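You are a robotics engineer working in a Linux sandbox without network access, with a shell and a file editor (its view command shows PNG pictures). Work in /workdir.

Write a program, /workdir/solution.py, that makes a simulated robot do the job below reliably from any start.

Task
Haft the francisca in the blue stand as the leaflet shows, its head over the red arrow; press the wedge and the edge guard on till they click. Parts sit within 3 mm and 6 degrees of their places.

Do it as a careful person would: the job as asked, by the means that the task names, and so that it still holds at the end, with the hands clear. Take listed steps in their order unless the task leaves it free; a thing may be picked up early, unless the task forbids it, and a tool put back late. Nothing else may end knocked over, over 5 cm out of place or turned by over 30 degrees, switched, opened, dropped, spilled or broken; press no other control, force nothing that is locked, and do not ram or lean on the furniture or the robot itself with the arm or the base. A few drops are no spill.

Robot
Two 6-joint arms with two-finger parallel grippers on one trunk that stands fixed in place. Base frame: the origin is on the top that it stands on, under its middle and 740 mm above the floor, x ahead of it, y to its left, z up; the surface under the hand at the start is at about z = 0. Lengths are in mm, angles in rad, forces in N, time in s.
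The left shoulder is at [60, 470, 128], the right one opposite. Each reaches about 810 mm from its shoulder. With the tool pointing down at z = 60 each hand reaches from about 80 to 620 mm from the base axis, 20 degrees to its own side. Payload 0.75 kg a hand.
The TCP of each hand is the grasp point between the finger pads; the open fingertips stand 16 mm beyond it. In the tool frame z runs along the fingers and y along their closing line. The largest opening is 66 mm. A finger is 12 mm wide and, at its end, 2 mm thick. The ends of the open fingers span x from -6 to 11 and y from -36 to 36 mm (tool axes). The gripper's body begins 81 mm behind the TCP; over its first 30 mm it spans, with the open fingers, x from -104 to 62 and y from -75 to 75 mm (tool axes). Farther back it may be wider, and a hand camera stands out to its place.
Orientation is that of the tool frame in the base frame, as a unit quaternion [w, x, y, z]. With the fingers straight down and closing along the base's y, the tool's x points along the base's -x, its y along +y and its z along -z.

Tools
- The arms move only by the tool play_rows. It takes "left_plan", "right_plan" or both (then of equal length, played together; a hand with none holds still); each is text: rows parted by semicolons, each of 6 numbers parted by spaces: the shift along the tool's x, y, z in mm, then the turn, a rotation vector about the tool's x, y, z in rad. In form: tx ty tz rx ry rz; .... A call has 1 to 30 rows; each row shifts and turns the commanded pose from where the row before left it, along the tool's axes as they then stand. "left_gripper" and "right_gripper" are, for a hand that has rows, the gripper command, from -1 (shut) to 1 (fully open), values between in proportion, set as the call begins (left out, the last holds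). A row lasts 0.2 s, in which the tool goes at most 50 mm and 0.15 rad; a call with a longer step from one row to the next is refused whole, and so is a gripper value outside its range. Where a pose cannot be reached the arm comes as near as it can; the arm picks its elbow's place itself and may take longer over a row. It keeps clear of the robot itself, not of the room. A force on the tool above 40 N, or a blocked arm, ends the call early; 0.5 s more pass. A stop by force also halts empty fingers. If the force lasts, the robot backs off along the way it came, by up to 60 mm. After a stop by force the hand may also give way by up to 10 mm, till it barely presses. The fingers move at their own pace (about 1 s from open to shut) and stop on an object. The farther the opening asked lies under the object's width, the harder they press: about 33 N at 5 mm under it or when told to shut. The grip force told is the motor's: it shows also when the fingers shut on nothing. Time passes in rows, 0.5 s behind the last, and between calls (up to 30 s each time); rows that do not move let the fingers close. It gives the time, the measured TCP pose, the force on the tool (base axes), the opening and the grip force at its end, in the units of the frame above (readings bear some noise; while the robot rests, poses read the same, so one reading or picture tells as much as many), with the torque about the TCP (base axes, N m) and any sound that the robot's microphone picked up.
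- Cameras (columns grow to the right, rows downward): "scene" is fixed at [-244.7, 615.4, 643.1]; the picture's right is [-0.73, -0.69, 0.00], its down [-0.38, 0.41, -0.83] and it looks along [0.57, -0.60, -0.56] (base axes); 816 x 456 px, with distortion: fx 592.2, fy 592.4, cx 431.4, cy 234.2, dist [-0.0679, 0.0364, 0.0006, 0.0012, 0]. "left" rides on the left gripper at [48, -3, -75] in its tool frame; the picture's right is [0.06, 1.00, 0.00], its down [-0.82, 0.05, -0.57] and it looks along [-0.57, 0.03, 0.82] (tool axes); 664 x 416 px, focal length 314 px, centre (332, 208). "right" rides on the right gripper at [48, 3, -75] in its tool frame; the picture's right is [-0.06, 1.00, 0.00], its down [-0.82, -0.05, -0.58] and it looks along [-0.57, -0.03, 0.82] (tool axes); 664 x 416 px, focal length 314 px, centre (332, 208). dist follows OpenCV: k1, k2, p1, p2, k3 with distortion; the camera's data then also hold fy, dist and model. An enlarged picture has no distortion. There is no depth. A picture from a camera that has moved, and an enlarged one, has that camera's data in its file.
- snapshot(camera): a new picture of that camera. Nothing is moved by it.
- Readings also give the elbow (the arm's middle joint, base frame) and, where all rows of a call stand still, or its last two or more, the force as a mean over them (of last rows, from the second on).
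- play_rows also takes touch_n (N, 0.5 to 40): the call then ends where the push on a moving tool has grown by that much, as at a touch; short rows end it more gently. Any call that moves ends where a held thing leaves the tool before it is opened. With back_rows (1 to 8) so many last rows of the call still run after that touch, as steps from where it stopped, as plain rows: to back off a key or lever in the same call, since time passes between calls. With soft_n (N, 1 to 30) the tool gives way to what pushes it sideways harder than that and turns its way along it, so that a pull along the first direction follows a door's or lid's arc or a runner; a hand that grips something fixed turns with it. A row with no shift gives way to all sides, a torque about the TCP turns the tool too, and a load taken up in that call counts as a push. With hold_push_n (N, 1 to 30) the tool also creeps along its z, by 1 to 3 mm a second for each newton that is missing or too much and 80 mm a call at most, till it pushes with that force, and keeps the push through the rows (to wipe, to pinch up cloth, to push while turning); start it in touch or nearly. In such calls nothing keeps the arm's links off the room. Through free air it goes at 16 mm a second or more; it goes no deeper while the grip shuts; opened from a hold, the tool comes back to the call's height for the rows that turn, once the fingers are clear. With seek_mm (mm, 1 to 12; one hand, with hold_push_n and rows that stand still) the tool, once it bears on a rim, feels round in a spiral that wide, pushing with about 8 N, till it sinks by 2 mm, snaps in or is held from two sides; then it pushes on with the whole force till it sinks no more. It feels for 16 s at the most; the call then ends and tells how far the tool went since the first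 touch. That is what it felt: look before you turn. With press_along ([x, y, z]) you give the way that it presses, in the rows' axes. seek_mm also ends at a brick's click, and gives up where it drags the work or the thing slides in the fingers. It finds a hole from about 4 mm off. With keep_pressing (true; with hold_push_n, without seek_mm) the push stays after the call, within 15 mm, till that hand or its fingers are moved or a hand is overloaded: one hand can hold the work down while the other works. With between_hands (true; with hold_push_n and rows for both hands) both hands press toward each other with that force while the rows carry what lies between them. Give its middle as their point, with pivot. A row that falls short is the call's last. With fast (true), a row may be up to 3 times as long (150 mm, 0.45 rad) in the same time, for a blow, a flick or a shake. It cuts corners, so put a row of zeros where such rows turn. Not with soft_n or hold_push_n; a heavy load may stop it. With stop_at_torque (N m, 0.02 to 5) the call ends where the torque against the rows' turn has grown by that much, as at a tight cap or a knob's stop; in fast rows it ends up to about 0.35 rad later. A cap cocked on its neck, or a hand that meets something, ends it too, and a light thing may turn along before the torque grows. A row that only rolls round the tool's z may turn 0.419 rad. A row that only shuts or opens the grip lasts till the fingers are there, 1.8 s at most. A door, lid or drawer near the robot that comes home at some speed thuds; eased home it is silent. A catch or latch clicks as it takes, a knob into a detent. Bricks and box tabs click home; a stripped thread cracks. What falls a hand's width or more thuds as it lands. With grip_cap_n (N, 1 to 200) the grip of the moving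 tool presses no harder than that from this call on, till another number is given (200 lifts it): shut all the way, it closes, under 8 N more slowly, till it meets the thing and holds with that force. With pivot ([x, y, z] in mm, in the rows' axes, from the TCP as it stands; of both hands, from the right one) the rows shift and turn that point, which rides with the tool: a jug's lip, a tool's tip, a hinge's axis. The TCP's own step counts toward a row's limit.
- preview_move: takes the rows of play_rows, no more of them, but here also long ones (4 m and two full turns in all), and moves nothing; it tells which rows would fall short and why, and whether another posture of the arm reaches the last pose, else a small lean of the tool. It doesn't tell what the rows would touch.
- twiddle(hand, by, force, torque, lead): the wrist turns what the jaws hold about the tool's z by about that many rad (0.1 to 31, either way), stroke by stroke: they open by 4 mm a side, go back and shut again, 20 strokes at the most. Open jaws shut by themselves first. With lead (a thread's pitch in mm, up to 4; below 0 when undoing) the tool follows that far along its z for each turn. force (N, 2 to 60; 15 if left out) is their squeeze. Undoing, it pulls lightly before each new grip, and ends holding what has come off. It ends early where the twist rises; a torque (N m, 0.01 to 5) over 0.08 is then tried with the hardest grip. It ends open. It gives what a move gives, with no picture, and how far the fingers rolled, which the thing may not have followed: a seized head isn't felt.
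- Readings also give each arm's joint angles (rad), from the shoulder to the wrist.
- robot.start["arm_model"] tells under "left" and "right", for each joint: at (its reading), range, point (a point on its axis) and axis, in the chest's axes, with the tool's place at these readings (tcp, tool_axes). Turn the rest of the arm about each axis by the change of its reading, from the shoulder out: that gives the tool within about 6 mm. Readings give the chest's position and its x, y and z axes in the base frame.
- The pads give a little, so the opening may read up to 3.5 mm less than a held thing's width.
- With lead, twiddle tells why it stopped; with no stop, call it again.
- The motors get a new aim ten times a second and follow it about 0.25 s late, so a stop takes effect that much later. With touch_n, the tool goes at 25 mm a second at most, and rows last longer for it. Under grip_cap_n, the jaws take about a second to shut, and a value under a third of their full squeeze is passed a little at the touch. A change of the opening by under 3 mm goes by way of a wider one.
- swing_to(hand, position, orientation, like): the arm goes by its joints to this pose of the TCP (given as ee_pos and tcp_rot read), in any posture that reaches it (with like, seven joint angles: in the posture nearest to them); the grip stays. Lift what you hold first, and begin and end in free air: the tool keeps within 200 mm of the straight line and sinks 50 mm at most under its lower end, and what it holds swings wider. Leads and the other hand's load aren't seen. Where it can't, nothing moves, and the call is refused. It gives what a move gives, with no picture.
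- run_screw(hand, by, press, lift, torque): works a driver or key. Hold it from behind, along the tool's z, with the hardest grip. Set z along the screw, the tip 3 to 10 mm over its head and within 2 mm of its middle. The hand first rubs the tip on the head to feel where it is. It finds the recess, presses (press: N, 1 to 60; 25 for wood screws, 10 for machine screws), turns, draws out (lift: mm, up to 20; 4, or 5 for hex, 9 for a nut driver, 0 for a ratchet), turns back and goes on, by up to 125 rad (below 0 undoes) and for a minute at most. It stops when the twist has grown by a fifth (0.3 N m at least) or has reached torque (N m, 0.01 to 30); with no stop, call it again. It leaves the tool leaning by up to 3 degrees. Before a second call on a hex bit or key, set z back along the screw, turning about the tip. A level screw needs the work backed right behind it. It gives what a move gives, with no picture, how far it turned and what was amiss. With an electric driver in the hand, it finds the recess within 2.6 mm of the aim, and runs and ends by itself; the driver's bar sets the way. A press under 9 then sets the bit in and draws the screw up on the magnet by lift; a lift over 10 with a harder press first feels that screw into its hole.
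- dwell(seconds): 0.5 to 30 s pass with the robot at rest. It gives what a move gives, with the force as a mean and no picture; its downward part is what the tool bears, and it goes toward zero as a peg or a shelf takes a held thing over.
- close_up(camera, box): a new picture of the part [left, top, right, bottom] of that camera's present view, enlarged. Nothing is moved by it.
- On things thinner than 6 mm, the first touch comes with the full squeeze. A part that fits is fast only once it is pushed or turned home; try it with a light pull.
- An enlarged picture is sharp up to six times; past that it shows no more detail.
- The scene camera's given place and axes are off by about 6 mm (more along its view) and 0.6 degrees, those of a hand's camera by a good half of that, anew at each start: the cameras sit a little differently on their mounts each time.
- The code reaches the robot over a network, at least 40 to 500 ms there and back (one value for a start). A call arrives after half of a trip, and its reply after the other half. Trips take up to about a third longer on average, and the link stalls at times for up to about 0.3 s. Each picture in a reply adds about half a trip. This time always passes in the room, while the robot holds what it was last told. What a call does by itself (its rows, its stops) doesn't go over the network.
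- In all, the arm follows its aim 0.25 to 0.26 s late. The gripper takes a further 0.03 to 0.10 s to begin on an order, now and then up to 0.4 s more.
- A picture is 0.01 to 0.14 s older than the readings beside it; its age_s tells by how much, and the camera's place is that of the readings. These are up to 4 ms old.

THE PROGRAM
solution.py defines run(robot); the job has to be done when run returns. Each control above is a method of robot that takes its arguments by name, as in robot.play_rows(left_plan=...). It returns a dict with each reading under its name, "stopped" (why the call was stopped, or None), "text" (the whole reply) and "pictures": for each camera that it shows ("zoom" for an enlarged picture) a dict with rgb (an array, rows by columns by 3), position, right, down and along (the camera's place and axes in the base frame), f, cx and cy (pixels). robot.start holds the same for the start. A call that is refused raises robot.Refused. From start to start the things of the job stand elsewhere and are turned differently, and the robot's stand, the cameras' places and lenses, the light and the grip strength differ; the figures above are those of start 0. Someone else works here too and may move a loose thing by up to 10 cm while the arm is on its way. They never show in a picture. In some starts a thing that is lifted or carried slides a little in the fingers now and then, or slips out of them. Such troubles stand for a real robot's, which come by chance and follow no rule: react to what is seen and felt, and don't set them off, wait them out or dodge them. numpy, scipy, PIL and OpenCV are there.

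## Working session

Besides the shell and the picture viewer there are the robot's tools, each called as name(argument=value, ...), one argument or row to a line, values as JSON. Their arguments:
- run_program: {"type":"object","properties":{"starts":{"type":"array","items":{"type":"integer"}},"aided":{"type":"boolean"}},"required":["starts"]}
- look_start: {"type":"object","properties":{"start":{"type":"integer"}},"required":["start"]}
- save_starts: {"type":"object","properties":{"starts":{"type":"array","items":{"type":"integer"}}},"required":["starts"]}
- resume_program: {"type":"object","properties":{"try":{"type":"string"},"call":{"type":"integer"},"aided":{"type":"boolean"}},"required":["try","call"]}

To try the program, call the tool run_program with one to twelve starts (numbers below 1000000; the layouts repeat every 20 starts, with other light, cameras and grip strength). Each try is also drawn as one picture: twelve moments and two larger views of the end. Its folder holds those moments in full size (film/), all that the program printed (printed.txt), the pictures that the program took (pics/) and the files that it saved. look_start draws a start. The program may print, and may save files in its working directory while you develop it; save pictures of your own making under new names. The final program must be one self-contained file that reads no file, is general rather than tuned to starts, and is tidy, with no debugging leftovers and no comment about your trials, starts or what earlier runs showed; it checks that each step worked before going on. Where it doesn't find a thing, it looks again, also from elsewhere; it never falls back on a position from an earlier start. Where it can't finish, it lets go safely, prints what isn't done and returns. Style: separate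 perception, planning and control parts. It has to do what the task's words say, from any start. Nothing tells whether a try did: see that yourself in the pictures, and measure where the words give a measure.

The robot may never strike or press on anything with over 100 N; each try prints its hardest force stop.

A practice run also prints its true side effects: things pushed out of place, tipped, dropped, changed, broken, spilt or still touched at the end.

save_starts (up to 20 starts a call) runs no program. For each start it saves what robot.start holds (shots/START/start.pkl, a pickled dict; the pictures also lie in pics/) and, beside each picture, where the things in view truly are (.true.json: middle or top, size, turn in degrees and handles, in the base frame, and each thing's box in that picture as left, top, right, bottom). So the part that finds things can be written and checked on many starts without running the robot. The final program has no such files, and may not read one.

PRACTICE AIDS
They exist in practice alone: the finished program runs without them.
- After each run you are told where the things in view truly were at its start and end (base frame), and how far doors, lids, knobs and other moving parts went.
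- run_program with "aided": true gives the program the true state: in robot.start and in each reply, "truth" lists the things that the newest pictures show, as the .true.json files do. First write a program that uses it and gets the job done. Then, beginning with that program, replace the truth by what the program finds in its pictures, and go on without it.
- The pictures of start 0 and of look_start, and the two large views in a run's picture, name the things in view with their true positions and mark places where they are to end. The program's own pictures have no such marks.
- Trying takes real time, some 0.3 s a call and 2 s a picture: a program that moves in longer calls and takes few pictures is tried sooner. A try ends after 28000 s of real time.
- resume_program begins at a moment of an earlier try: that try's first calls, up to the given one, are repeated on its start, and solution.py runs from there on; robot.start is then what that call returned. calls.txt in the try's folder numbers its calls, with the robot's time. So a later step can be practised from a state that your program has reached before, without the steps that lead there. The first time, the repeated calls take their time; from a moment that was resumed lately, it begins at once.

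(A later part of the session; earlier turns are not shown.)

```bash
cd /workdir/dev; cat src/m_handle.py src/n_job.py
```

```text
class Handler:
    """Does one carry: picks the part up, takes it to its goal, lets go and checks the outcome."""

    LAG = 7.0

    def __init__(self, world, eyes, arms, planner, carry):
        self.world, self.eyes, self.arms, self.planner, self.carry = world, eyes, arms, planner, carry
        self.part, self.side, self.arm = carry.part, carry.side, arms[carry.side]
        self.pinch, self.watched, self.likeness, self.heard = carry.grasp, False, np.inf, len(world.sounds)
        self.picks = [(carry.side, carry.part.t @ carry.symmetry @ carry.grasp)]

    def run(self):
        make_room(self.arms, self.side)
        if self.pick():
            if self.carry.spot is None:
                self.fit()
            else:
                self.set_down()

    def solids(self):
        return self.world.solids([self.part])

    def lose(self, why):
        self.part.put(self.part.t)
        self.part.known = self.part.examined = False
        raise Trouble("the %s %s" % (self.part.kind, why))

    # Picking up

    def sight(self, view):
        """Measures the part where it lies in a view of the hand's own camera."""
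        part, before = self.part, self.arm.state.t
        fit = self.eyes.measure([view], [part], [part.node])
        if likeness(fit, part, self.world.bodies()) < 0.55 or fit.support(part) < 0.35:
            self.arm.state.node.t = before
            self.lose("is not where it was thought to be")
        self.eyes.learn(fit)

    def examine(self):
        """Looks at a tube end on, since from the side it can hardly be told how its oval is turned."""
        part = self.part
        end = max(apply(part.t, np.outer((1, -1), Z) * part.mesh.high), key=lambda point: point[2])
        tools = viewpoints(self.arm.state, [end], self.world.solids(), along=part.t[:3, 2], ranges=(150, 190, 240))
        self.arm.travel(*tools[:6])
        view = self.eyes.zoom(self.side, apply(part.t, part.mesh.v), 25)
        upright = abs(part.t[2, 2]) > np.cos(DEG)
        part.put(part.t, mm=[3, 3, 0.5 if upright else 2], deg=[0.5, 0.5, 12] if upright else 8)
        best_guess([view], part, rolls(part), self.world.bodies())
        self.sight(view)
        part.put(part.t, mm=[2, 2, 0.5 if upright else 2], deg=[0.5, 0.5, 0.8] if upright else 1.5)
        part.examined = True

    def pick(self):
        """Takes the part and lifts it. Returns False where a close look calls for another plan."""
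        part, arm, carry = self.part, self.arm, self.carry
        part.relabel(carry.symmetry)
        start, solids = part.t, self.planner.solids_at_turn(part) if carry.spot is None else self.solids()

        def as_planned():
            return (distance(start, part.t)[1] < 20 * DEG
                    and carry.pick_room(part.t, solids)[1] < carry.pick_room(start, solids)[1] + 4)

        arm.grip(carry.opening)
        if part.kind in TUBES and not part.examined:
            self.examine()
            if not as_planned():
                return False
        arm.travel(carry.pick_corners(part.t)[0])
        self.sight(self.eyes.view(self.side))
        if not as_planned():
            return False
        if distance(arm.state.t, carry.pick_corners(part.t)[0])[0] > 6:
            arm.go(carry.pick_corners(part.t)[0])
        arm.go(part.t @ carry.grasp @ pose(-22 * Z))
        self.sight(self.eyes.view(self.side))
        self.take()
        arm.go(shifted(arm.state.t, (carry.back + 20) * Z), 5.0 if part.kind in PLACES else 10.0, free=False)
        self.check_hold([self.eyes.view(self.side)])
        return True

    def take(self):
        part, arm, carry = self.part, self.arm, self.carry
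        tool, part.examined = part.t @ self.pinch, False
        arm.go(tool @ pose(-8 * Z), 10.0)
        arm.go(tool, 6.0)
        arm.settle(tool, 1.2, 2)
        arm.grip(0)
        if not max(carry.width - 5, SHUT) < arm.state.width < carry.width + (2 if part.kind in TUBES else 5):
            self.lose("is not between the fingers as it should be")
        arm.state.hold(part)
        carry.grasp = inv(part.node.t)

    def check_hold(self, views):
        """Finds how the part lies in the fingers, looking farther afield unless it shows as well as before."""
        part, others, single = self.part, self.world.bodies(), len(views) == 1
        score = likeness(Fit(views, [part], [part.node], (5, 2.5, 1.2), others), part, others)
        if score < (0.7 if single else self.likeness - 0.06):
            score = best_guess(views, part, slips(part, self.arm.state.t), others, favour=0.15 if single else 0.03)
        self.likeness, self.carry.grasp = np.inf if single else score, inv(part.node.t)
        if score < 0.35:
            raise Trouble("the %s cannot be made out in the fingers" % part.kind)

    # Setting down

    def set_down(self):
        """Puts the part on the carry's spot, or on another one if the grasp does not suit that."""
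        part, arm, carry = self.part, self.arm, self.carry
        for _ in range(3):
            suits = carry.spot is not None and carry.place_room(self.solids())[0] > LEAST_ROOM
            if not suits and not self.planner.find_spot(carry):
                raise Trouble("there is no spot for the " + part.kind)
            if distance(arm.state.t, carry.tool(carry.hover))[0] < 12:
                break
            arm.travel(carry.tool(carry.hover))
            self.check_hold([self.eyes.view(self.side)])
        arm.go(carry.tool(8), 10.0)
        self.press(4.0, -1, -15)
        self.release()
        part.put(carry.spot, mm=[3, 3, 1], deg=[0.5, 0.5, 3])
        part.moves += 1
        self.sight(self.eyes.view(self.side))

    def press(self, lag, start, end):
        """Goes on in short steps, toward the goal and past it, till the part lags this far behind, strays or clicks."""
        for short in np.arange(start, end, -4.0):
            self.arm.follow([self.carry.tool(short)], 3.0, free=False)
            reached, off, _ = self.carry.miss()
            if reached - short > lag or off > 8 or self.clicked():
                return

    def clicked(self):
        sounds = [sound for sound in self.world.sounds[self.heard:] if sound in ("snap", "pop")]
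        return self.part.kind in CLICKING and sounds[-1:] == ["snap"]

    def release(self):
        with contextlib.suppress(Trouble):
            self.arm.relax()
        self.arm.state.let_go()
        self.back_off(max(self.arm.state.width, self.carry.width - 1) + 11)

    def back_off(self, opening):
        self.arm.grip(opening)
        self.arm.go(self.arm.state.t @ pose(-self.carry.back * Z), 12.0)

    # Fitting

    def watch(self):
        """Brings the other hand's camera to where it sees the part's way in from another side."""
        other = self.arms[OTHER[self.side]]
        with contextlib.suppress(Trouble):
            other.travel(*watch_tools(other.state, self.carry, self.solids())[:6])
            self.watched = True
            self.eyes.locate_hand(other.side, self.eyes.view(other.side))

    def views(self, points):
        camera = OTHER[self.side] if self.watched else "scene"
        return [self.eyes.view(self.side), self.eyes.zoom(camera, points, 30)]

    def measure(self, gate):
        """Measures the part in the fingers against the things that it goes on."""
        part, carry = self.part, self.carry
        views = self.views(np.vstack([carry.mouth(carry.goal(gate + d)) for d in (-20, 30)]))
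        bodies = [part] + self.world.fitted_parts()
        if part.kind in TUBES and max(abs(unit(apply(inv(part.t), view.t[:3, 3]))[2]) for view in views) > 0.3:
            part.doubt_twist(5)
        self.eyes.measure(views, bodies[1:], [])
        self.check_hold(views)
        self.eyes.learn(self.eyes.measure(views, bodies, [body.node for body in bodies]))
        if part.kind == "guard" and spine_evidence(part, views[1:]) < -0.5:
            part.relabel(HALF_TURNS[2])
        carry.grasp = inv(part.node.t)
        self.check_room()

    def check_room(self):
        if self.carry.choose_lean(self.solids()) < 1:
            raise Trouble("the %s does not lie in the fingers as it should" % self.part.kind)

    def align(self, gate):
        """Holds the part just before an opening, and corrects it till it is seen to be in line."""
        carry = self.carry
        for _ in range(4):
            tool = carry.tool(gate + 14)
            self.arm.go(tool, 8.0)
            self.measure(gate)
            shift, turn = distance(tool, carry.tool(gate + 14))
            if shift < 3 and turn < 3 * DEG:
                break
        for count, short in enumerate((9, 5, 12, 8, 4, 10, 6, 3)):
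            _, off, turn = carry.miss()
            if off < 1.0 + 0.2 * count and turn < (2 + 0.3 * count) * DEG:
                return
            self.arm.go(carry.tool(gate + short), 5.0)
        raise Trouble("the %s cannot be brought in line" % self.part.kind)

    def advance(self, end, speed):
        """Moves the part along its way in, and tells whether it got to the end."""
        carry = self.carry
        for _ in range(10):
            short = max(carry.miss()[0] - 40, end)
            self.arm.go(carry.tool(short), speed, free=False)
            if carry.miss()[0] - short > self.LAG and not self.work_loose(max(carry.miss()[0] - self.LAG - 4, end)):
                return False
            if short == end and carry.miss()[0] - end <= self.LAG:
                return True
        return False

    def work_loose(self, short):
        """Circles a part that has caught under a light push, an oval also twisted either way, till it gets there."""
        part, carry = self.part, self.carry
        circle = turn_onto(Z, carry.out) @ rot_z(np.arange(17) * np.pi / 4) @ X * np.r_[np.linspace(1.5, 4, 16), 0][:, None]
        for twist in (0, 6, -12, 6) if part.kind in OVALS else (0,):
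            part.node.t = part.node.prior = part.node.t @ pose(rot=rot_z(twist * DEG))
            carry.grasp = inv(part.node.t)
            self.arm.follow(shifted(carry.tool(short), circle), 1.5, free=False)
            if carry.miss()[0] - short <= self.LAG:
                return True
        return False

    def enter(self):
        """Threads the part through its openings, and tells whether it got to just short of its seat."""
        for gate in self.carry.gates:
            if gate != self.carry.gates[0] and not self.advance(gate + 22, 12.0):
                return False
            for _ in range(3):
                self.align(gate)
                if self.advance(max(gate - 12, 10), 4.0):
                    break
            else:
                return False
        return self.part.kind in CLICKING or self.advance(7, 12.0)

    def withdraw(self):
        short, off, _ = self.carry.miss()
        if short < self.carry.hover - 10 and off < 15:
            self.arm.go(shifted(self.arm.state.t, (self.carry.hover - short) * self.carry.out), 8.0, free=False)

    def press_home(self, effort):
        """Presses the part onto its seat, and tells whether it got there."""
        if self.part.kind in CLICKING:
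            self.press(16 + 8 * effort, -1, -45)
            return self.clicked()
        self.press(4 + 4 * effort, -1, -25)
        return True

    def straighten(self):
        """Swings the head to where it belongs, by the guard that is fast on it."""
        head = self.part.base
        if self.part.kind == "guard" and abs(head.twist()) > 1.5 * DEG:
            head.node.t = head.node.prior = head.node.t @ pose(rot=rot_z(-head.twist()))
            self.arm.go(self.carry.tool(0), 4.0, free=False)

    def inspect(self):
        """Measures the part on its base, and tells whether it is there at all."""
        part, bodies = self.part, [self.part] + self.world.fitted_parts()
        views = self.views(apply(part.seat(), part.mesh.v))
        part.mount()
        self.eyes.measure(views, bodies[1:], [])
        best_guess(views, part, misfits(part), bodies, favour=0.05)
        if part.kind == "guard":
            part.base.node.t = part.base.node.t @ part.node.prior @ inv(part.home)
            part.mount()
        fit = self.eyes.measure(views, bodies, [body.node for body in bodies])
        if likeness(fit, part, bodies) > 0.55:
            self.eyes.learn(fit)
            return True
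        part.mount()
        return self.clicked()

    def sits(self, leeway):
        part, short = self.part, self.carry.miss()[0]
        if part.kind in CLICKING:
            return self.clicked() and (part.kind == "wedge" or abs(part.base.twist()) < (2.5 + leeway) * DEG)
        return abs(short) < 2 + leeway / 2 and abs(part.twist()) < ((4 if part.kind in TUBES else 2.5) + leeway) * DEG

    def verify(self):
        """Checks that the part sits as it should, and takes it again to set it right if it does not."""
        part, carry = self.part, self.carry
        for count in range(4):
            if not self.inspect():
                self.lose("is not to be seen in its place")
            if self.sits(count):
                return part.accept()
            if count < 3:
                self.arm.travel(part.t @ self.pinch @ pose(-carry.back * Z))
                self.take()
                if not self.clicked():
                    self.arm.go(carry.tool(max(carry.miss()[0], 0) + 4), 4.0, free=False)
                    self.advance(5, 6.0)
                    self.press_home(count + 1)
                self.straighten()
                self.release()
        part.fitted = self.clicked()
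        raise Trouble("the %s does not go home" % part.kind)

    def fit(self):
        self.check_room()
        self.withdraw()
        self.arm.travel(self.carry.tool(self.carry.hover))
        self.watch()
        for effort in range(3):
            if self.enter() and self.press_home(effort) or self.carry.threaded():
                self.straighten()
                self.release()
                return self.verify()
        raise Trouble("the %s catches on its way in" % self.part.kind)

    # After trouble

    def recover(self):
        """Leaves the hand empty and clear, with the part put down, fitted after all, or noted as missing."""
        part, arm, carry = self.part, self.arm, self.carry
        part.failed_picks += self.picks
        self.picks = []
        if arm.state.held:
            arm.grip(0)
        if arm.state.held and arm.state.width >= SHUT and not self.clicked() and not carry.threaded():
            if carry.spot is None:
                self.withdraw()
            make_room(self.arms, self.side)
            self.set_down()
        elif arm.state.held:
            in_line = carry.spot is None and carry.miss()[1] < 15
            self.release()
            part.known = False
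            if in_line:
                self.verify()
        elif distance(arm.state.t, part.t @ self.pinch)[0] < carry.back - 10:
            self.back_off(carry.opening)

    def abandon(self):
        """As a last resort, lowers the part straight down till it rests on something and lets go."""
        part, height = self.part, apply(self.part.t, self.part.mesh.v)[:, 2].min()
        if self.arm.state.held:
            self.carry.spot = shifted(part.t, -height * Z)
            with contextlib.suppress(Trouble):
                self.press(4.0, height, -15)
            self.release()
            part.known = False


# ======================================================================================
# The job
# ======================================================================================

class Job:
    """Takes the parts in the leaflet's order, till all are fitted or the troubles are too many."""

    MOST_CARRIES, MOST_TROUBLES, MOST_REPEATS = 40, 16, 4

    def __init__(self, robot):
        reading = robot.dwell(seconds=1.0)
        pictures = {side: robot.snapshot(camera=side)["pictures"][side] for side in HANDS}
        self.world = world = World(reading, {**pictures, "scene": robot.start["pictures"]["scene"]})
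        self.eyes, self.arms = Eyes(robot, world), {side: Arm(robot, world, side) for side in HANDS}
        self.survey, self.planner = Survey(world, self.eyes, self.arms), Planner(world)
        self.prepared, self.troubles = False, collections.Counter()
        for side in HANDS:
            self.eyes.find_mount(side, self.eyes.view(side, pictures[side]))

    def pending(self):
        return [part for part in self.world.parts if not part.fitted]

    def attempt(self, action):
        """Does a step, and tells whether it worked. Whatever goes wrong, the robot must still be made safe."""
        try:
            action()
        except Exception as trouble:
            print("Trouble:", trouble)
            self.troubles[str(trouble)] += 1
            return False
        return True

    def next_carry(self):
        """At first the moves that clear the way for any part, then those for the part whose turn it is."""
        for part in [] if self.prepared else self.pending():
            self.planner.choose_ring(part)
            carry = self.planner.next_carry(part)
            if carry and carry.spot is not None:
                return carry
        self.prepared, part = True, self.pending()[0]
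        self.planner.choose_ring(part)
        carry = self.planner.next_carry(part)
        if not carry:
            part.known = False
            raise Trouble("no hand can take the %s from where it lies" % part.kind)
        return carry

    def advance(self):
        """Finds what is missing and does one carry, which ends with empty hands."""
        if not self.survey.calibrated:
            self.survey.explore()
        for part in self.pending():
            if not part.known:
                self.survey.find_again(part)
        handler = Handler(self.world, self.eyes, self.arms, self.planner, self.next_carry())
        for action in (handler.run, handler.recover, handler.recover, handler.abandon):
            if self.attempt(action):
                break

    def assemble(self):
        for _ in range(self.MOST_CARRIES):
            counts = self.troubles.values()
            if not self.pending() or sum(counts) >= self.MOST_TROUBLES or max(counts, default=0) >= self.MOST_REPEATS:
                break
            self.attempt(self.advance)

    def finish(self):
        """Takes the hands away and tells what is left to do."""
        for side in HANDS:
            self.attempt(functools.partial(make_room, self.arms, side))
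        left = [part.kind for part in self.world.parts
                if not part.fitted or part.kind in ("haft", "head") and abs(part.twist()) > 6 * DEG]
        print("Not done: " + ", ".join(left) if left else "The francisca is hafted.")


def run(robot):
    job = Job(robot)
    job.assemble()
    job.finish()
```

```bash
cd /workdir/dev; cat full.py; cat mk.sh; cat sm.sh; cat sub.py; cat ov.py; cat t30.py
```

```text
"""dev runner: the real job with logging"""
from dv import *
import lib,traceback
LOG=None; N=[0]; T0=time.time(); LIMIT=2700
def log(*a): print(*a,file=LOG,flush=True)
def wrap(cls,name,before=None,after=None):
    f=getattr(cls,name)
    def g(self,*a,**k):
        ctx=before(self,*a,**k) if before else None
        r=f(self,*a,**k)
        if after: after(self,r,ctx,*a,**k)
        return r
    setattr(cls,name,g)
def pic(name,views,bodies,w):
    ims=[overlay(v,bodies,w.known_parts()+w.fixtures,count=200) for v in views]; N[0]+=1
    h=max(i.shape[0] for i in ims); cv2.imwrite('o%03d_%s.jpg'%(N[0],name),np.hstack([np.pad(i,((0,h-i.shape[0]),(0,0),(0,0))) for i in ims])[:,:,::-1]); return N[0]
def ms(c): a,b,t=c.miss(); return 'short %.1f off %.1f turn %.1f'%(a,b,t/DEG)
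TR={}
def tr(r,p):
    """estimate less truth"""
    c=apply(p.t,p.mesh.middle); T=[t for t in r.last.get('truth',[]) if p.kind==t['name'].split()[-1]]
    if not T: return ''
    t=min(T,key=lambda t:np.linalg.norm(c-t['centre'])); y=np.arctan2(p.t[1,0],p.t[0,0])/DEG; tilt=angle_between(p.t[:3,2],Z*np.sign(p.t[2,2]))/DEG
    return 'E%s y%.0f t%.0f/%s'%((c-t['centre']).round(1),(y-t['yaw']+90)%180-90,tilt,t['tilt'])
def instrument(r):
    def m_after(e,f,ctx,views,bodies,nodes):
        if not nodes: return
        k=pic(bodies[0].kind,views,bodies+e.world.fixtures,e.world)
        log('   fit',k,*['%s %s %s'%(b.kind,np.array([f.support(b,v) for v in views]),tr(r,b)) for b,t in zip(bodies,ctx[0]) if not b.fitted or b is bodies[0].base],'L %.2f'%likeness(f,bodies[0],e.world.bodies()),'arm',*['%.1f/%.1f'%(distance(t,a.t)[0],distance(t,a.t)[1]/DEG) for a,t in zip(e.world.arms.values(),ctx[1]) if a.node in f.free])
    wrap(Eyes,'measure',lambda e,v,b,n:([x.t for x in b],[a.t for a in e.world.arms.values()]),m_after)
    wrap(Eyes,'locate_hand',lambda e,s,v:e.world.arms[s].t,lambda e,x,c,s,v:log('  locate',s,x,G(c,e.world.arms[s].t)))
    wrap(Finder,'identify',None,lambda f,x,c,paint,pt,v:log('  identify',paint,pt.round(),len(v),x))
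    wrap(Survey,'search',None,lambda s,x,c:log(' found',*['\n    %s %s %s'%(p.kind,P(p.t),tr(r,p)) for p in s.world.parts if not p.fitted and p.kind not in PLACES],'stand',P(s.world.stand.t),'call',r.n))
    wrap(Arm,'travel',lambda a,*g:r.n,lambda a,x,c,*g:log('  travel',a.side,P(a.state.t).round(),'err %.1f'%min(distance(t,a.state.t)[0] for t in g),'call',r.n))
    def h_before(h):
        c=h.carry; log('CARRY',h.part.kind,h.side,'cost %.1f'%c.cost,'spot',None if c.spot is None else P(c.spot),'w %.0f open %.0f back %.0f'%(c.width,c.opening,c.back),'grasp',P(c.grasp),'call',r.n,'t',r.last.get('clock'))
    wrap(Handler,'run',h_before)
    wrap(Handler,'take',lambda h:h.part.t@h.carry.grasp,lambda h,x,c:log('  take',G(c,h.arm.state.t),'width',h.arm.state.width))
    def ch(h,x,c,v): log('   hold',pic('hold',v,[h.part],h.world) if len(v)==1 else '',round(likeness(Fit(v,[h.part],[],(1.2,),h.world.bodies()),h.part,h.world.bodies()),2),G(c,h.part.t),h.arm.state.width,tr(r,h.part))
    wrap(Handler,'check_hold',lambda h,v:h.part.t,ch)
    wrap(Handler,'measure',None,lambda h,x,c,g:log('  measure gate',g,ms(h.carry),'lean %.0f'%(distance(pose(),h.carry.lean)[1]/DEG)))
    wrap(Handler,'advance',None,lambda h,x,c,e,s:log('  advance',e,x,ms(h.carry),h.arm.state.force))
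    wrap(Handler,'work_loose',lambda h,s:ms(h.carry),lambda h,x,c,s:log('  LOOSE',c,'->',x,ms(h.carry)))
    wrap(Handler,'press',lambda h,*a:r.n,lambda h,x,c,*a:log('  press',r.n-c,ms(h.carry),h.arm.state.force,h.world.sounds))
    wrap(Handler,'inspect',None,lambda h,x,c:log('  inspect',x,ms(h.carry),'twists',np.array([p.twist()/DEG for p in h.world.fitted_parts()+[h.part]]).round(1)))
    wrap(Handler,'align',lambda h,g:r.n,lambda h,x,c,g:log('  aligned',r.n-c,ms(h.carry)))
    def adv(j):
        j.k=getattr(j,'k',0)+1
        if time.time()-T0>LIMIT: raise KeyboardInterrupt
        pickle.dump((j.k,r.n,j.world,j.eyes.samples,j.prepared,{h:(a.joints,a.aim,a.aim_known) for h,a in j.arms.items()},r.start['pictures'] if 0 else {c:{**p,'rgb':np.zeros_like(p['rgb'])} for c,p in r.start['pictures'].items()}),open('state%02d.pkl'%j.k,'wb')); log('STATE',j.k,'call',r.n)
    wrap(Job,'advance',adv)
    def att(j,action):
        def f():
            try: action()
            except Trouble: raise
            except Exception: log(traceback.format_exc()); print('EXC'); raise
        return att0(j,f)
    att0=Job.attempt; Job.attempt=att
    tinit=Trouble.__init__
    def ti(self,*a): log('  !! TROUBLE',*a,'call',r.n); Exception.__init__(self,*a)
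    Trouble.__init__=ti
def main(robot):
    global LOG,T0
    T0=time.time()
    os.system('cp -r /workdir/dev/src src'); LOG=open('dev.txt','w'); r=Rec(robot); instrument(r); t0=time.time(); c0=time.process_time()
    resume=open('/workdir/dev/resume.txt').read().strip() if os.path.exists('/workdir/dev/resume.txt') else ''
    try:
        if resume:
            k,n,w,samples,prep,arms,lens=pickle.load(open(resume,'rb')); r.n=n; r.start=dict(r.start,pictures=lens)
            j=Job.__new__(Job); j.k=k-1; j.world=w; j.eyes=Eyes(r,w); j.eyes.samples=samples; j.arms={h:Arm(r,w,h) for h in HANDS}; j.prepared=prep
            for h,a in j.arms.items(): a.joints,a.aim,a.aim_known=arms[h]
            j.survey=Survey(w,j.eyes,j.arms); j.survey.calibrated=True; j.troubles=collections.Counter(); j.planner=Planner(w)
            lib.Job=lambda robot:j
        lib.run(r)
    except BaseException: traceback.print_exc(file=sys.stdout)
    print('calls',r.n,'real',round(time.time()-t0),'cpu',round(time.process_time()-c0))
#!/bin/bash
cat > /workdir/solution.py <<EOT
import sys
sys.path.insert(0,'/workdir/dev')
def run(robot):
    import $1
    $1.main(robot)
EOT
#!/bin/bash
# short summary of runs
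for d in /workdir/runs/$1*; do echo "== $d"; grep -E "CARRY|TROUBLE|LOOSE|inspect|press|Traceback|Error|False short" $d/dev.txt | sed -e 's/ grasp .*call/ call/' -e 's/ t None//' | cut -c1-${2:-130}; done
def sub(f,*pairs):
    f=f if '/' in f else '/workdir/dev/src/'+f
    s=open(f).read()
    for a,b in pairs:
        assert s.count(a)==1,(f,a,s.count(a))
        s=s.replace(a,b)
    open(f,'w').write(s)
import sys,glob,cv2,numpy as np
run=glob.glob('/workdir/runs/%s*'%sys.argv[1])[0]
ims=[cv2.imread(glob.glob(run+'/o%03d_*.jpg'%int(k))[0]) for k in sys.argv[2:]]
for k,i in zip(sys.argv[2:],ims): cv2.putText(i,k,(5,20),0,0.7,(0,255,255),2)
W=1400; rows=[]; cur=[]
for i in ims:
    if i.shape[1]>W: i=cv2.resize(i,None,fx=W/i.shape[1],fy=W/i.shape[1],interpolation=cv2.INTER_AREA)
    if sum(c.shape[1] for c in cur)+i.shape[1]>W: rows.append(cur); cur=[]
    cur.append(i)
rows.append(cur)
out=[]
for r in rows:
    h=max(i.shape[0] for i in r); x=np.hstack([np.pad(i,((0,h-i.shape[0]),(0,0),(0,0))) for i in r]); out.append(np.pad(x,((0,0),(0,W-x.shape[1]),(0,0))))
cv2.imwrite('/workdir/pics/a.png',np.vstack(out))
from dv import *
hp=lambda t:(round(np.arctan2(t[1,2],t[0,2])/DEG),round(-np.arcsin(t[2,2])/DEG))
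NOISE=int(os.environ.get('NOISE',0)); MOVE=int(os.environ.get('MOVE',0))
def jitter(p,rng):
    t=shifted(p.t,rng.normal(size=3)*[1.5,1.5,0.8])
    t=turned(t,rng.normal(size=3)*DEG*[1,1,2],t[:3,3])
    if p.kind in TUBES and abs(t[2,2])<0.9: t=t@pose(rot=rot_z(rng.uniform(-12,12)*DEG))
    p.put(t)
for s in map(int,sys.argv[1:]):
    st=pickle.load(open(f'../shots/{s%20}/start.pkl','rb')); w=World(st,st['pictures']); from_truth(w,full(s)); pl=Planner(w); t0=time.time(); log=[]
    rng=np.random.default_rng(s)
    for p in w.parts:
        if p.kind in TUBES and abs(p.t[2,2])<0.9 and p.t[2,3]>0:
            low=apply(p.t,p.mesh.v)[:,2].min()
        if NOISE and p.kind not in PLACES: jitter(p,rng); lay_flat(w,p)
    if MOVE:
        p=[q for q in w.parts if q.kind not in PLACES][rng.integers(5)]
        for _ in range(200):
            d=rng.uniform(-100,100,3)*[1,1,0]; t=shifted(p.t,d); pts=apply(t,p.mesh.v); g=w.ground(pts); t=shifted(t,(g.max()-pts[:,2].min())*Z)
            if 40<np.linalg.norm(d)<100 and np.ptp(g)<1 and clearance(apply(shifted(t,8*Z),PART_POINTS[p.kind]),w.solids([p]))>6:
                p.put(t); log.append('MOVED %s %s'%(p.kind,P(t))); break
    def do(c):
        p=c.part; log.append('%s%s %s %.1f'%(p.kind,'' if c.spot is None else '>'+str(P(c.spot).round().astype(int)),c.side[0],c.cost))
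        if c.spot is None: p.put(p.seat()); p.fitted=True
        else: p.put(c.spot); p.moves+=1
    for p in w.parts:
        pl.choose_ring(p)
        for k in range(5):
            c=pl.next_carry(p)
            if c is None: log.append('!!'+p.kind); break
            if c.spot is None: break
            do(c)
    log.append('|')
    for p in w.parts:
        if NOISE and p.kind not in PLACES: jitter(p,rng)
        pl.choose_ring(p)
        while not p.fitted:
            c=pl.next_carry(p)
            if c is None: log.append('!!'+p.kind); p.put(p.seat()); p.fitted=True; break
            do(c)
    print(s,round(time.time()-t0),'; '.join(l for l in log if '>' in l or '!' in l or l=='|' or 'MOVED' in l or float(l.split()[-1])>4.5),flush=True)
```

```bash
cd /workdir/runs; ls; for d in 03[0-3]*; do echo "== $d"; grep -E "CARRY|  take|   hold" $d/dev.txt | awk '/CARRY/{if(l)print l; l=$2" "; for(i=1;i<=NF;i++) if($i=="w") l=l" w"$(i+1)":"} /take/{l=l" T"$NF} /hold/{ s=$0; sub(/ E\[.*/,"",s); n=split(s,a," "); l=l" "a[n]} END{print l}' | cut -c1-150; done
```

```text
002_start17
003_start19
003_start2
004_start17
005_start19
006_start17
007_start11
007_start17
007_start19
008_start11
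008_start17
008_start19
009_start17
010_start17
011_start17
012_start17
013_start17
014_start17
015_start17
016_start17
017_start17
018_start17
019_start17
020_start17
021_start17
022_start17
023_start17
024_start17
025_start17
025_start3
025_start8
026_start20
026_start21
027_start20
027_start21
027_start22
027_start23
027_start24
027_start25
027_start26
027_start27
027_start28
027_start29
028_start17
029_start23
029_start37
029_start5
030_start43
030_start45
031_start3
032_start44
032_start46
033_start47
033_start53
033_start56
033_start66
== 030_start43
haft  w30: T27.6 27.6 27.7
ring  w37: T36.8 36.8 36.3 36.3
grip  w38: T35.2 34.9 34.9 34.7 34.7
ring  w29: T28.7 28.7 28.7 28.7 28.7 28.7 28.7
collar  w25: T23.4 23.4 23.4 23.4
head  w12: T14.6 14.6 14.6 14.6
wedge  w20: T19.0 19.0 19.0
guard  w15:
guard  w15: T14.0 14.0 14.0 14.0 14.0 14.0
== 030_start45
haft  w30: T29.3 29.3 29.3
ring  w37: T37.3 37.3 37.3 37.3 37.3
grip  w30: T28.5 28.5 28.5 28.5 28.5 28.5
ring  w30: T28.6 28.6 28.6 28.6
collar  w25: T23.8 23.8 23.8 23.8
head  w12: T14.9 14.9 14.9 14.9
wedge  w6: T5.5 5.6 5.6
guard  w15: T14.1 14.1 14.1 14.1
== 031_start3

== 032_start44
haft  w30: T27.5 27.5 27.5
ring  w37:
ring  w37: T36.8 36.8 36.8 36.8
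grip  w30: T28.6 27.8 27.8 27.8 27.8
ring  w30: T28.2 28.2 28.6 28.6 28.6
collar  w33: T31.0 31.0 29.6 29.6 29.4 29.4 29.4 29.4 29.8 29.8 29.8
head  w12: T14.5 14.5 14.5 14.5
wedge  w6: T4.8 5.1 5.1
guard  w15: T14.0 14.0 13.9 13.9 13.9 13.9
== 032_start46
ring  w29: T29.1
ring  w29: T29.1 29.1 28.6
guard  w15: T14.2 14.2 14.2
haft  w30: T28.3 28.3 28.0
ring  w29: T28.9 28.7 28.7 28.7
grip  w37:
grip  w37:
grip  w37:
grip  w37:
== 033_start47
ring  w29:
haft  w28: T24.4 24.9 22.1 22.1 20.7 20.6 18.6 17.6 17.5
collar  w25: T24.2 23.9 23.9
collar  w25: T24.1 24.1 24.1
collar  w25: T24.1 24.1 24.1
collar  w25: T24.0 24.0 24.0
guard  w15:
guard  w15: T14.1 14.1 14.0
guard  w15: T13.7 13.7 13.7
guard  w15: T13.9 13.8 13.8
guard  w15: T13.7 13.7 13.7
haft  w30:
haft  w30:
haft  w30:
== 033_start53
grip  w37: T35.2 35.2 35.2
haft  w30: T27.5 27.4 27.4
ring  w37: T36.9 36.9 36.9 36.9
grip  w38: T35.6 35.6 35.6 35.3 35.3
ring  w32: T30.8 30.8 30.8 30.8 30.8
collar  w25: T24.1 24.1 24.1 24.1
head  w12: T14.7 14.7 14.8
wedge  w20: T19.1 19.1 19.1
guard  w15: T13.7 13.7
guard  w28: T26.9 26.9 26.9
guard  w15: T14.1 14.1 14.1
== 033_start56
haft  w30: T27.5 27.5 27.5 T27.8
ring  w29:
guard  w15: T13.5 13.5 13.5
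ring  w30: T28.5 28.5 28.5 28.5
grip  w37: T36.5 36.5 36.5
grip  w36: T33.8 33.8 33.8 33.6 33.4 33.3 32.8 32.8 32.9 32.8 32.6 32.5 32.3
grip  w34: T31.9 31.4 31.4 31.4 31.4 T32.2
ring  w29: T29.0 29.0 29.0 29.0 28.9
collar  w33: T31.2 31.2 31.2
head  w12: T14.8 14.7 14.7
wedge  w20: T19.1 19.1 19.1
guard  w15: T13.8 13.8 13.8 13.8 13.8 13.8
== 033_start66
haft  w30: T27.8 27.8 27.7 27.7 T27.8
ring  w29: T28.9 28.9 28.9 28.9
grip  w37: T35.4 35.4 35.4 35.4 35.5 35.5 35.5 35.5
ring  w30:
ring  w37:
ring  w30:
ring  w32:grep: 031_start3/dev.txt: No such file or directory
```

```bash
cd /workdir/runs; ls 033_start47 | head -80; ls 033_start47/pics | wc -l; sed -n 1,60p /workdir/dev/dv.py
```

```text
calls.txt
dev.txt
film
film.png
log.pkl
o001_ring.jpg
o002_ring.jpg
o003_haft.jpg
o004_haft.jpg
o005_hold.jpg
o006_haft.jpg
o007_haft.jpg
o008_haft.jpg
o009_haft.jpg
o010_haft.jpg
o011_haft.jpg
o012_hold.jpg
o013_haft.jpg
o014_collar.jpg
o015_collar.jpg
o016_collar.jpg
o017_hold.jpg
o018_hold.jpg
o019_collar.jpg
o020_collar.jpg
o021_collar.jpg
o022_collar.jpg
o023_hold.jpg
o024_hold.jpg
o025_collar.jpg
o026_collar.jpg
o027_collar.jpg
o028_collar.jpg
o029_hold.jpg
o030_hold.jpg
o031_collar.jpg
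o032_collar.jpg
o033_collar.jpg
o034_collar.jpg
o035_hold.jpg
o036_hold.jpg
o037_collar.jpg
o038_guard.jpg
o039_guard.jpg
o040_guard.jpg
o041_hold.jpg
o042_hold.jpg
o043_guard.jpg
o044_guard.jpg
o045_guard.jpg
o046_hold.jpg
o047_hold.jpg
o048_guard.jpg
o049_guard.jpg
o050_guard.jpg
o051_hold.jpg
o052_hold.jpg
o053_guard.jpg
o054_guard.jpg
o055_guard.jpg
o056_hold.jpg
o057_hold.jpg
o058_guard.jpg
o059_haft.jpg
o060_haft.jpg
o061_haft.jpg
pics
printed.txt
solution.py
src
state01.pkl
state02.pkl
state03.pkl
state04.pkl
state05.pkl
state06.pkl
state07.pkl
state08.pkl
state09.pkl
state10.pkl
296
"""dev helpers"""
from lib import *
import lib,time
KIND={'haft':'haft','ring':'ring','grip':'grip','collar':'collar','head':'head','wedge':'wedge','guard':'guard'}
def part(w,k): return [p for p in w.parts if p.kind==k][0]
def from_truth(w,T):
    h=[t for t in T if 'haft' in t['name']][0]['centre']; w.stand.t=pose(np.array(h)+[120,26,-25])
    for k in PLACES: part(w,k).put(w.stand.t@PLACES[k],mm=2,deg=4)
    rings=[w.parts[1],w.parts[3]]
    for t in T:
        k=t['name'].split()[-1]
        if k=='leaflet': w.leaflet=Body(LEAFLET,Node(pose(t['centre'][:2]+[0],rot_z(t['yaw']*DEG))))
        elif k not in PLACES:
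            p=rings.pop(0) if k=='ring' else part(w,k); p.put(pose(t['centre'],rot_z(t['yaw']*DEG)@rot_x(t['tilt']*DEG)),mm=2,deg=4)
class Rec:
    """records calls for replay"""
    def __init__(s,robot):
        s.r=robot; s.start=robot.start; s.Refused=robot.Refused; s.f=open('log.pkl','wb'); s.n=0; s.put('start',{},robot.start)
    def put(s,n,k,r):
        d=dict(r); d['pictures']={c:{**{a:b for a,b in p.items() if a!='rgb'},'png':cv2.imencode('.png',p['rgb'])[1]} for c,p in d.get('pictures',{}).items()}
        pickle.dump((n,k,d),s.f); s.f.flush(); s.last=r
    def __getattr__(s,n):
        def f(**k):
            r=getattr(s.r,n)(**k); s.n+=1; s.put(n,k,r); return r
        return f
def readlog(path):
    f=open(path,'rb'); L=[]
    while True:
        try: n,k,d=pickle.load(f)
        except EOFError: return L
        L.append((n,k,d))
def withrgb(d):
    d=dict(d); d['pictures']={c:{**p,'rgb':cv2.imdecode(p['png'],1)} for c,p in d['pictures'].items()}; return d
def save(name,im): cv2.imwrite(name+'.png',im[:,:,::-1])
def P(t): return np.r_[t[:3,3].round(1)]
def G(a,b): g=gap(a,b); return np.r_[g[:3],g[3:]/DEG].round(1)

def full(s):
    """union of the things listed beside the three start pictures"""
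    T=[]
    for c in ('scene','left','right'):
        for t in json.load(open(f'/workdir/shots/{s%20}/pics/000_{c}.true.json'))['things']:
            if not any(t['name']==u['name'] and t['centre']==u['centre'] for u in T): T.append(t)
    return T
def layout_of(T):
    key=lambda T:{t['name']:t['centre'] for t in T if 'ring' not in t['name']}
    a=key(T); return min(range(20),key=lambda s: np.mean([np.abs(np.array(a[k])-v).sum() for k,v in key(full(s)).items() if k in a]))
def alltruth(T): return full(layout_of(T))
def loadviews(run):
    w,out,T=pickle.load(open(f'/workdir/runs/{run}/views.pkl','rb'))
    for t,v in out: v.smooth=cv2.GaussianBlur(v.rgb.astype(np.float32),(0,0),0.8)
    for p in w.parts: p.mesh=MESHES[p.kind]; p.paint=p.mesh.paint[0]
    return w,out,T
```

```bash
cd /workdir/runs; sed -n '/CARRY haft/,/CARRY collar/p' 033_start47/dev.txt | head -70 | cut -c1-170; grep -h "CARRY haft" 03*/dev.txt | cut -c1-140
```

```text
CARRY haft right cost 3.2 spot None w 28 open 39 back 50 grasp [ -1.5  -2.6 156.3] call 60 t None
  travel left [229. 402. 330.] err 1.9 call 61
  travel right [108. -72.  68.] err 3.0 call 63
   fit 3 haft [0.77] E[-0.4  0.4 -0.1] y-0 t90/90 L 1.09 arm 0.8/0.5
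   fit 4 haft [0.77] E[-0.8 -2.  -2.6] y-1 t89/90 L 1.09 arm 0.5/0.2
  take [ 0.   0.3  0.6  0.  -0.1 -0.3] width 24.4
   hold 5 1.03 [ 9.1 10.3  0.8  2.8 -2.8  0.2] 24.9 E[-4.2 -1.9 -6.3] y2 t88/90
  travel right [210. -17. 202.] err 0.4 call 73
  travel left [246. 108.  95.] err 0.7 call 74
  locate left True [ 2.8 -0.6 -1.4 -0.1 -0.3  0.3]
   hold  0.72 [-11.4 -12.8  -0.2  -4.2   3.6   0.5] 22.1 E[ 6.  -5.3  0.6] y-23 t6/2
   fit 6 haft [0.71 0.46] E[ 1.  -2.4  1.4] y-21 t3/2 L 0.84 arm 0.1/0.0 4.5/0.4
  measure gate 60.0 short 72.6 off 15.4 turn 3.5 lean 0
   hold  0.76 [ 0.  -0.   0.2 -0.3  0.2 -0.8] 22.1 E[ 2.1 -2.2  0.8] y-23 t0/1
   fit 7 haft [0.71 0.35] E[ 1.4 -2.1  0.7] y-23 t1/1 L 0.79 arm 0.0/0.0 1.4/0.2
  measure gate 60.0 short 75.7 off 3.7 turn 0.8 lean 0
  aligned 7 short 68.8 off 1.1 turn 0.2
  LOOSE short 56.6 off 3.1 turn 1.0 -> False short 55.9 off 3.7 turn 0.9
  advance 48.0 False short 55.9 off 3.7 turn 0.9 [  0.5 -15.4   2.8]
   hold  0.75 [-3.  -0.8  2.4 -1.3  1.7  0.3] 20.7 E[ 6.3 -4.9  1.4] y-31 t2/1
   fit 8 haft [0.72 0.28] E[ 4.8 -3.7  1.2] y-30 t3/1 L 0.75 arm 0.0/0.0 1.1/0.1
  measure gate 60.0 short 78.4 off 6.3 turn 2.8 lean 0
   hold  0.7 [ 0.1 -0.1 -0.2  0.1 -0.1  0. ] 20.6 E[ 5.2 -4.3  0.6] y-30 t0/4
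   fit 9 haft [0.63 0.3 ] E[ 4.8 -3.6  0.8] y-30 t1/4 L 0.70 arm 0.0/0.0 1.2/0.2
  measure gate 60.0 short 73.8 off 0.5 turn 0.7 lean 0
  aligned 6 short 73.8 off 0.5 turn 0.7
  LOOSE short 59.4 off 1.8 turn 1.0 -> False short 57.7 off 6.5 turn 1.5
  advance 48.0 False short 57.7 off 6.5 turn 1.5 [  0.7 -13.    5.4]
   hold  0.63 [-0.9 -2.6  2.  -0.9  0.6  0.9] 18.6 E[ 7.5 -6.8  1.4] y-43 t1/2
   fit 10 haft [0.53 0.31] E[ 5.3 -5.8 -0.6] y-43 t1/2 L 0.66 arm 0.0/0.0 2.3/0.5
  measure gate 60.0 short 72.4 off 2.9 turn 1.5 lean 0
  aligned 4 short 70.0 off 0.5 turn 0.3
  LOOSE short 58.9 off 6.1 turn 1.4 -> False short 57.8 off 6.2 turn 1.2
  advance 48.0 False short 57.8 off 6.2 turn 1.2 [ 1.1 -4.   5.4]
   hold  0.62 [-3.4 -3.3 -0.8 -1.6  1.9  1. ] 17.6 E[ 8.5 -7.4 -3.5] y-50 t2/2
   fit 11 haft [0.71 0.16] E[ 8.  -7.  -3.6] y-50 t2/2 L 0.63 arm 0.0/0.0 1.0/0.2
  !! TROUBLE the haft does not lie in the fingers as it should call 122
  travel left [232. 400. 330.] err 2.1 call 125
  travel right [ 406. -202.   66.] err 0.5 call 127
   hold 12 1.12 [ 1.2  1.9  1.4 -0.2  0.2 -0.4] 17.5 E[-14.8   5.7 -13.2] y-0 t90/90
  press 4 short -6.1 off 0.7 turn 0.6 [-2.7 -3.4  9.3] []
   fit 13 haft [0.16] E[-25.2   7.    5.6] y3 t89/91 L 0.46 arm 6.0/1.1
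  !! TROUBLE the haft is not where it was thought to be call 137
STATE 3 call 137
  travel right [ 227. -402.  330.] err 3.4 call 138
  travel right [246. -70. 301.] err 4.2 call 141
  locate right True [-1.  -1.4  1.   0.1 -0.2  0.3]
  travel right [ 414. -222.  187.] err 2.4 call 145
  locate right True [ 1.5  1.1 -1.1  0.1 -0.1  0. ]
  identify 0 [ 313. -108.   11.] 2 True
 found 
    ring [212.7 198.4  17. ] E[-0.3 -3.6 -0. ] y0 t0/0 
    grip [ 62.8 251.3  45. ] E[-0.2 -0.7  0. ] y-15 t0/0 
    ring [ 88.3 323.5   7. ] E[ 0.3 -0.5  0. ] y-1 t0/0 
    collar [238.9 -88.8  22. ] E[ 0.9  0.2 -0. ] y0 t0/0 
    guard [ 204.  -209.8   13.4] E[-0.  -2.8 -0.5] y1 t0/0 stand [214.9 -20.7  -0. ] call 149
CARRY collar right cost 0.2 spot [ 400. -200.   14.] w 25 open 47 back 50 grasp [-0.6  0.   9.9] call 149 t None
CARRY haft right cost 5.7 spot [520.  -84.   13.4] w 30 open 41 back 50 grasp [ 0.   6.  93.5] call 334 t None
  travel right [ 216. -199.   71.] err 2.6 call 336
   fit 59 haft [0.06] E[-154.5    0.3    0.1] y58 t88/91 L 0.36 arm 0.9/0.1
  !! TROUBLE the haft is not where it was thought to be call 337
STATE 14 call 337
  travel right [ 230. -402.  331.] err 2.3 call 338
  travel left [110.  69. 302.] err 2.3 call 341
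  locate left True [ 1.3 -0.2  0.5  0.1  0.1 -0. ]
  travel left [231. 400. 333.] err 3.0 call 345
  travel right [ 199. -243.  166.] err 1.5 call 346
  locate right True [-0.5  0.3 -0.7  0.2  0.1 -0. ]
  identify 0 [ 275. -103.   61.] 2 False
  identify 0 [  88. -116.   41.] 2 False
CARRY haft right cost 2.1 spot None w 30 open 52 back 28 grasp [ -1.8  -6.7 149.2] call 42 t None
CARRY haft left cost 0.8 spot None w 30 open 52 back 50 grasp [ -0.   -6.  153.5] call 52 t None
CARRY haft left cost 1.0 spot None w 30 open 52 back 50 grasp [ -1.3  -5.  154.7] call 45 t None
CARRY haft right cost 1.0 spot None w 30 open 52 back 50 grasp [ -1.8  -6.7 149.2] call 113 t None
CARRY haft right cost 3.2 spot None w 28 open 39 back 50 grasp [ -1.5  -2.6 156.3] call 60 t None
CARRY haft right cost 5.7 spot [520.  -84.   13.4] w 30 open 41 back 50 grasp [ 0.   6.  93.5] call 334 t None
CARRY haft right cost 1.4 spot None w 30 open 52 back 50 grasp [ -0.5  -1.9 152.9] call 354 t None
CARRY haft right cost 2.9 spot [ 500.  -596.    13.4] w 30 open 52 back 50 grasp [  0.    6.6 122.2] call 377 t None
CARRY haft right cost 1.0 spot None w 30 open 52 back 50 grasp [ -1.8  -6.7 149.2] call 69 t None
CARRY haft right cost 1.8 spot None w 30 open 52 back 50 grasp [  1.8   6.7 149.2] call 43 t None
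CARRY haft right cost 1.0 spot None w 30 open 52 back 50 grasp [ -1.8  -6.7 149.2] call 41 t None
```

```bash
cd /workdir/dev; python3 ov.py 033_start47 12 13 59 60 61
```

```text
(no output)
```

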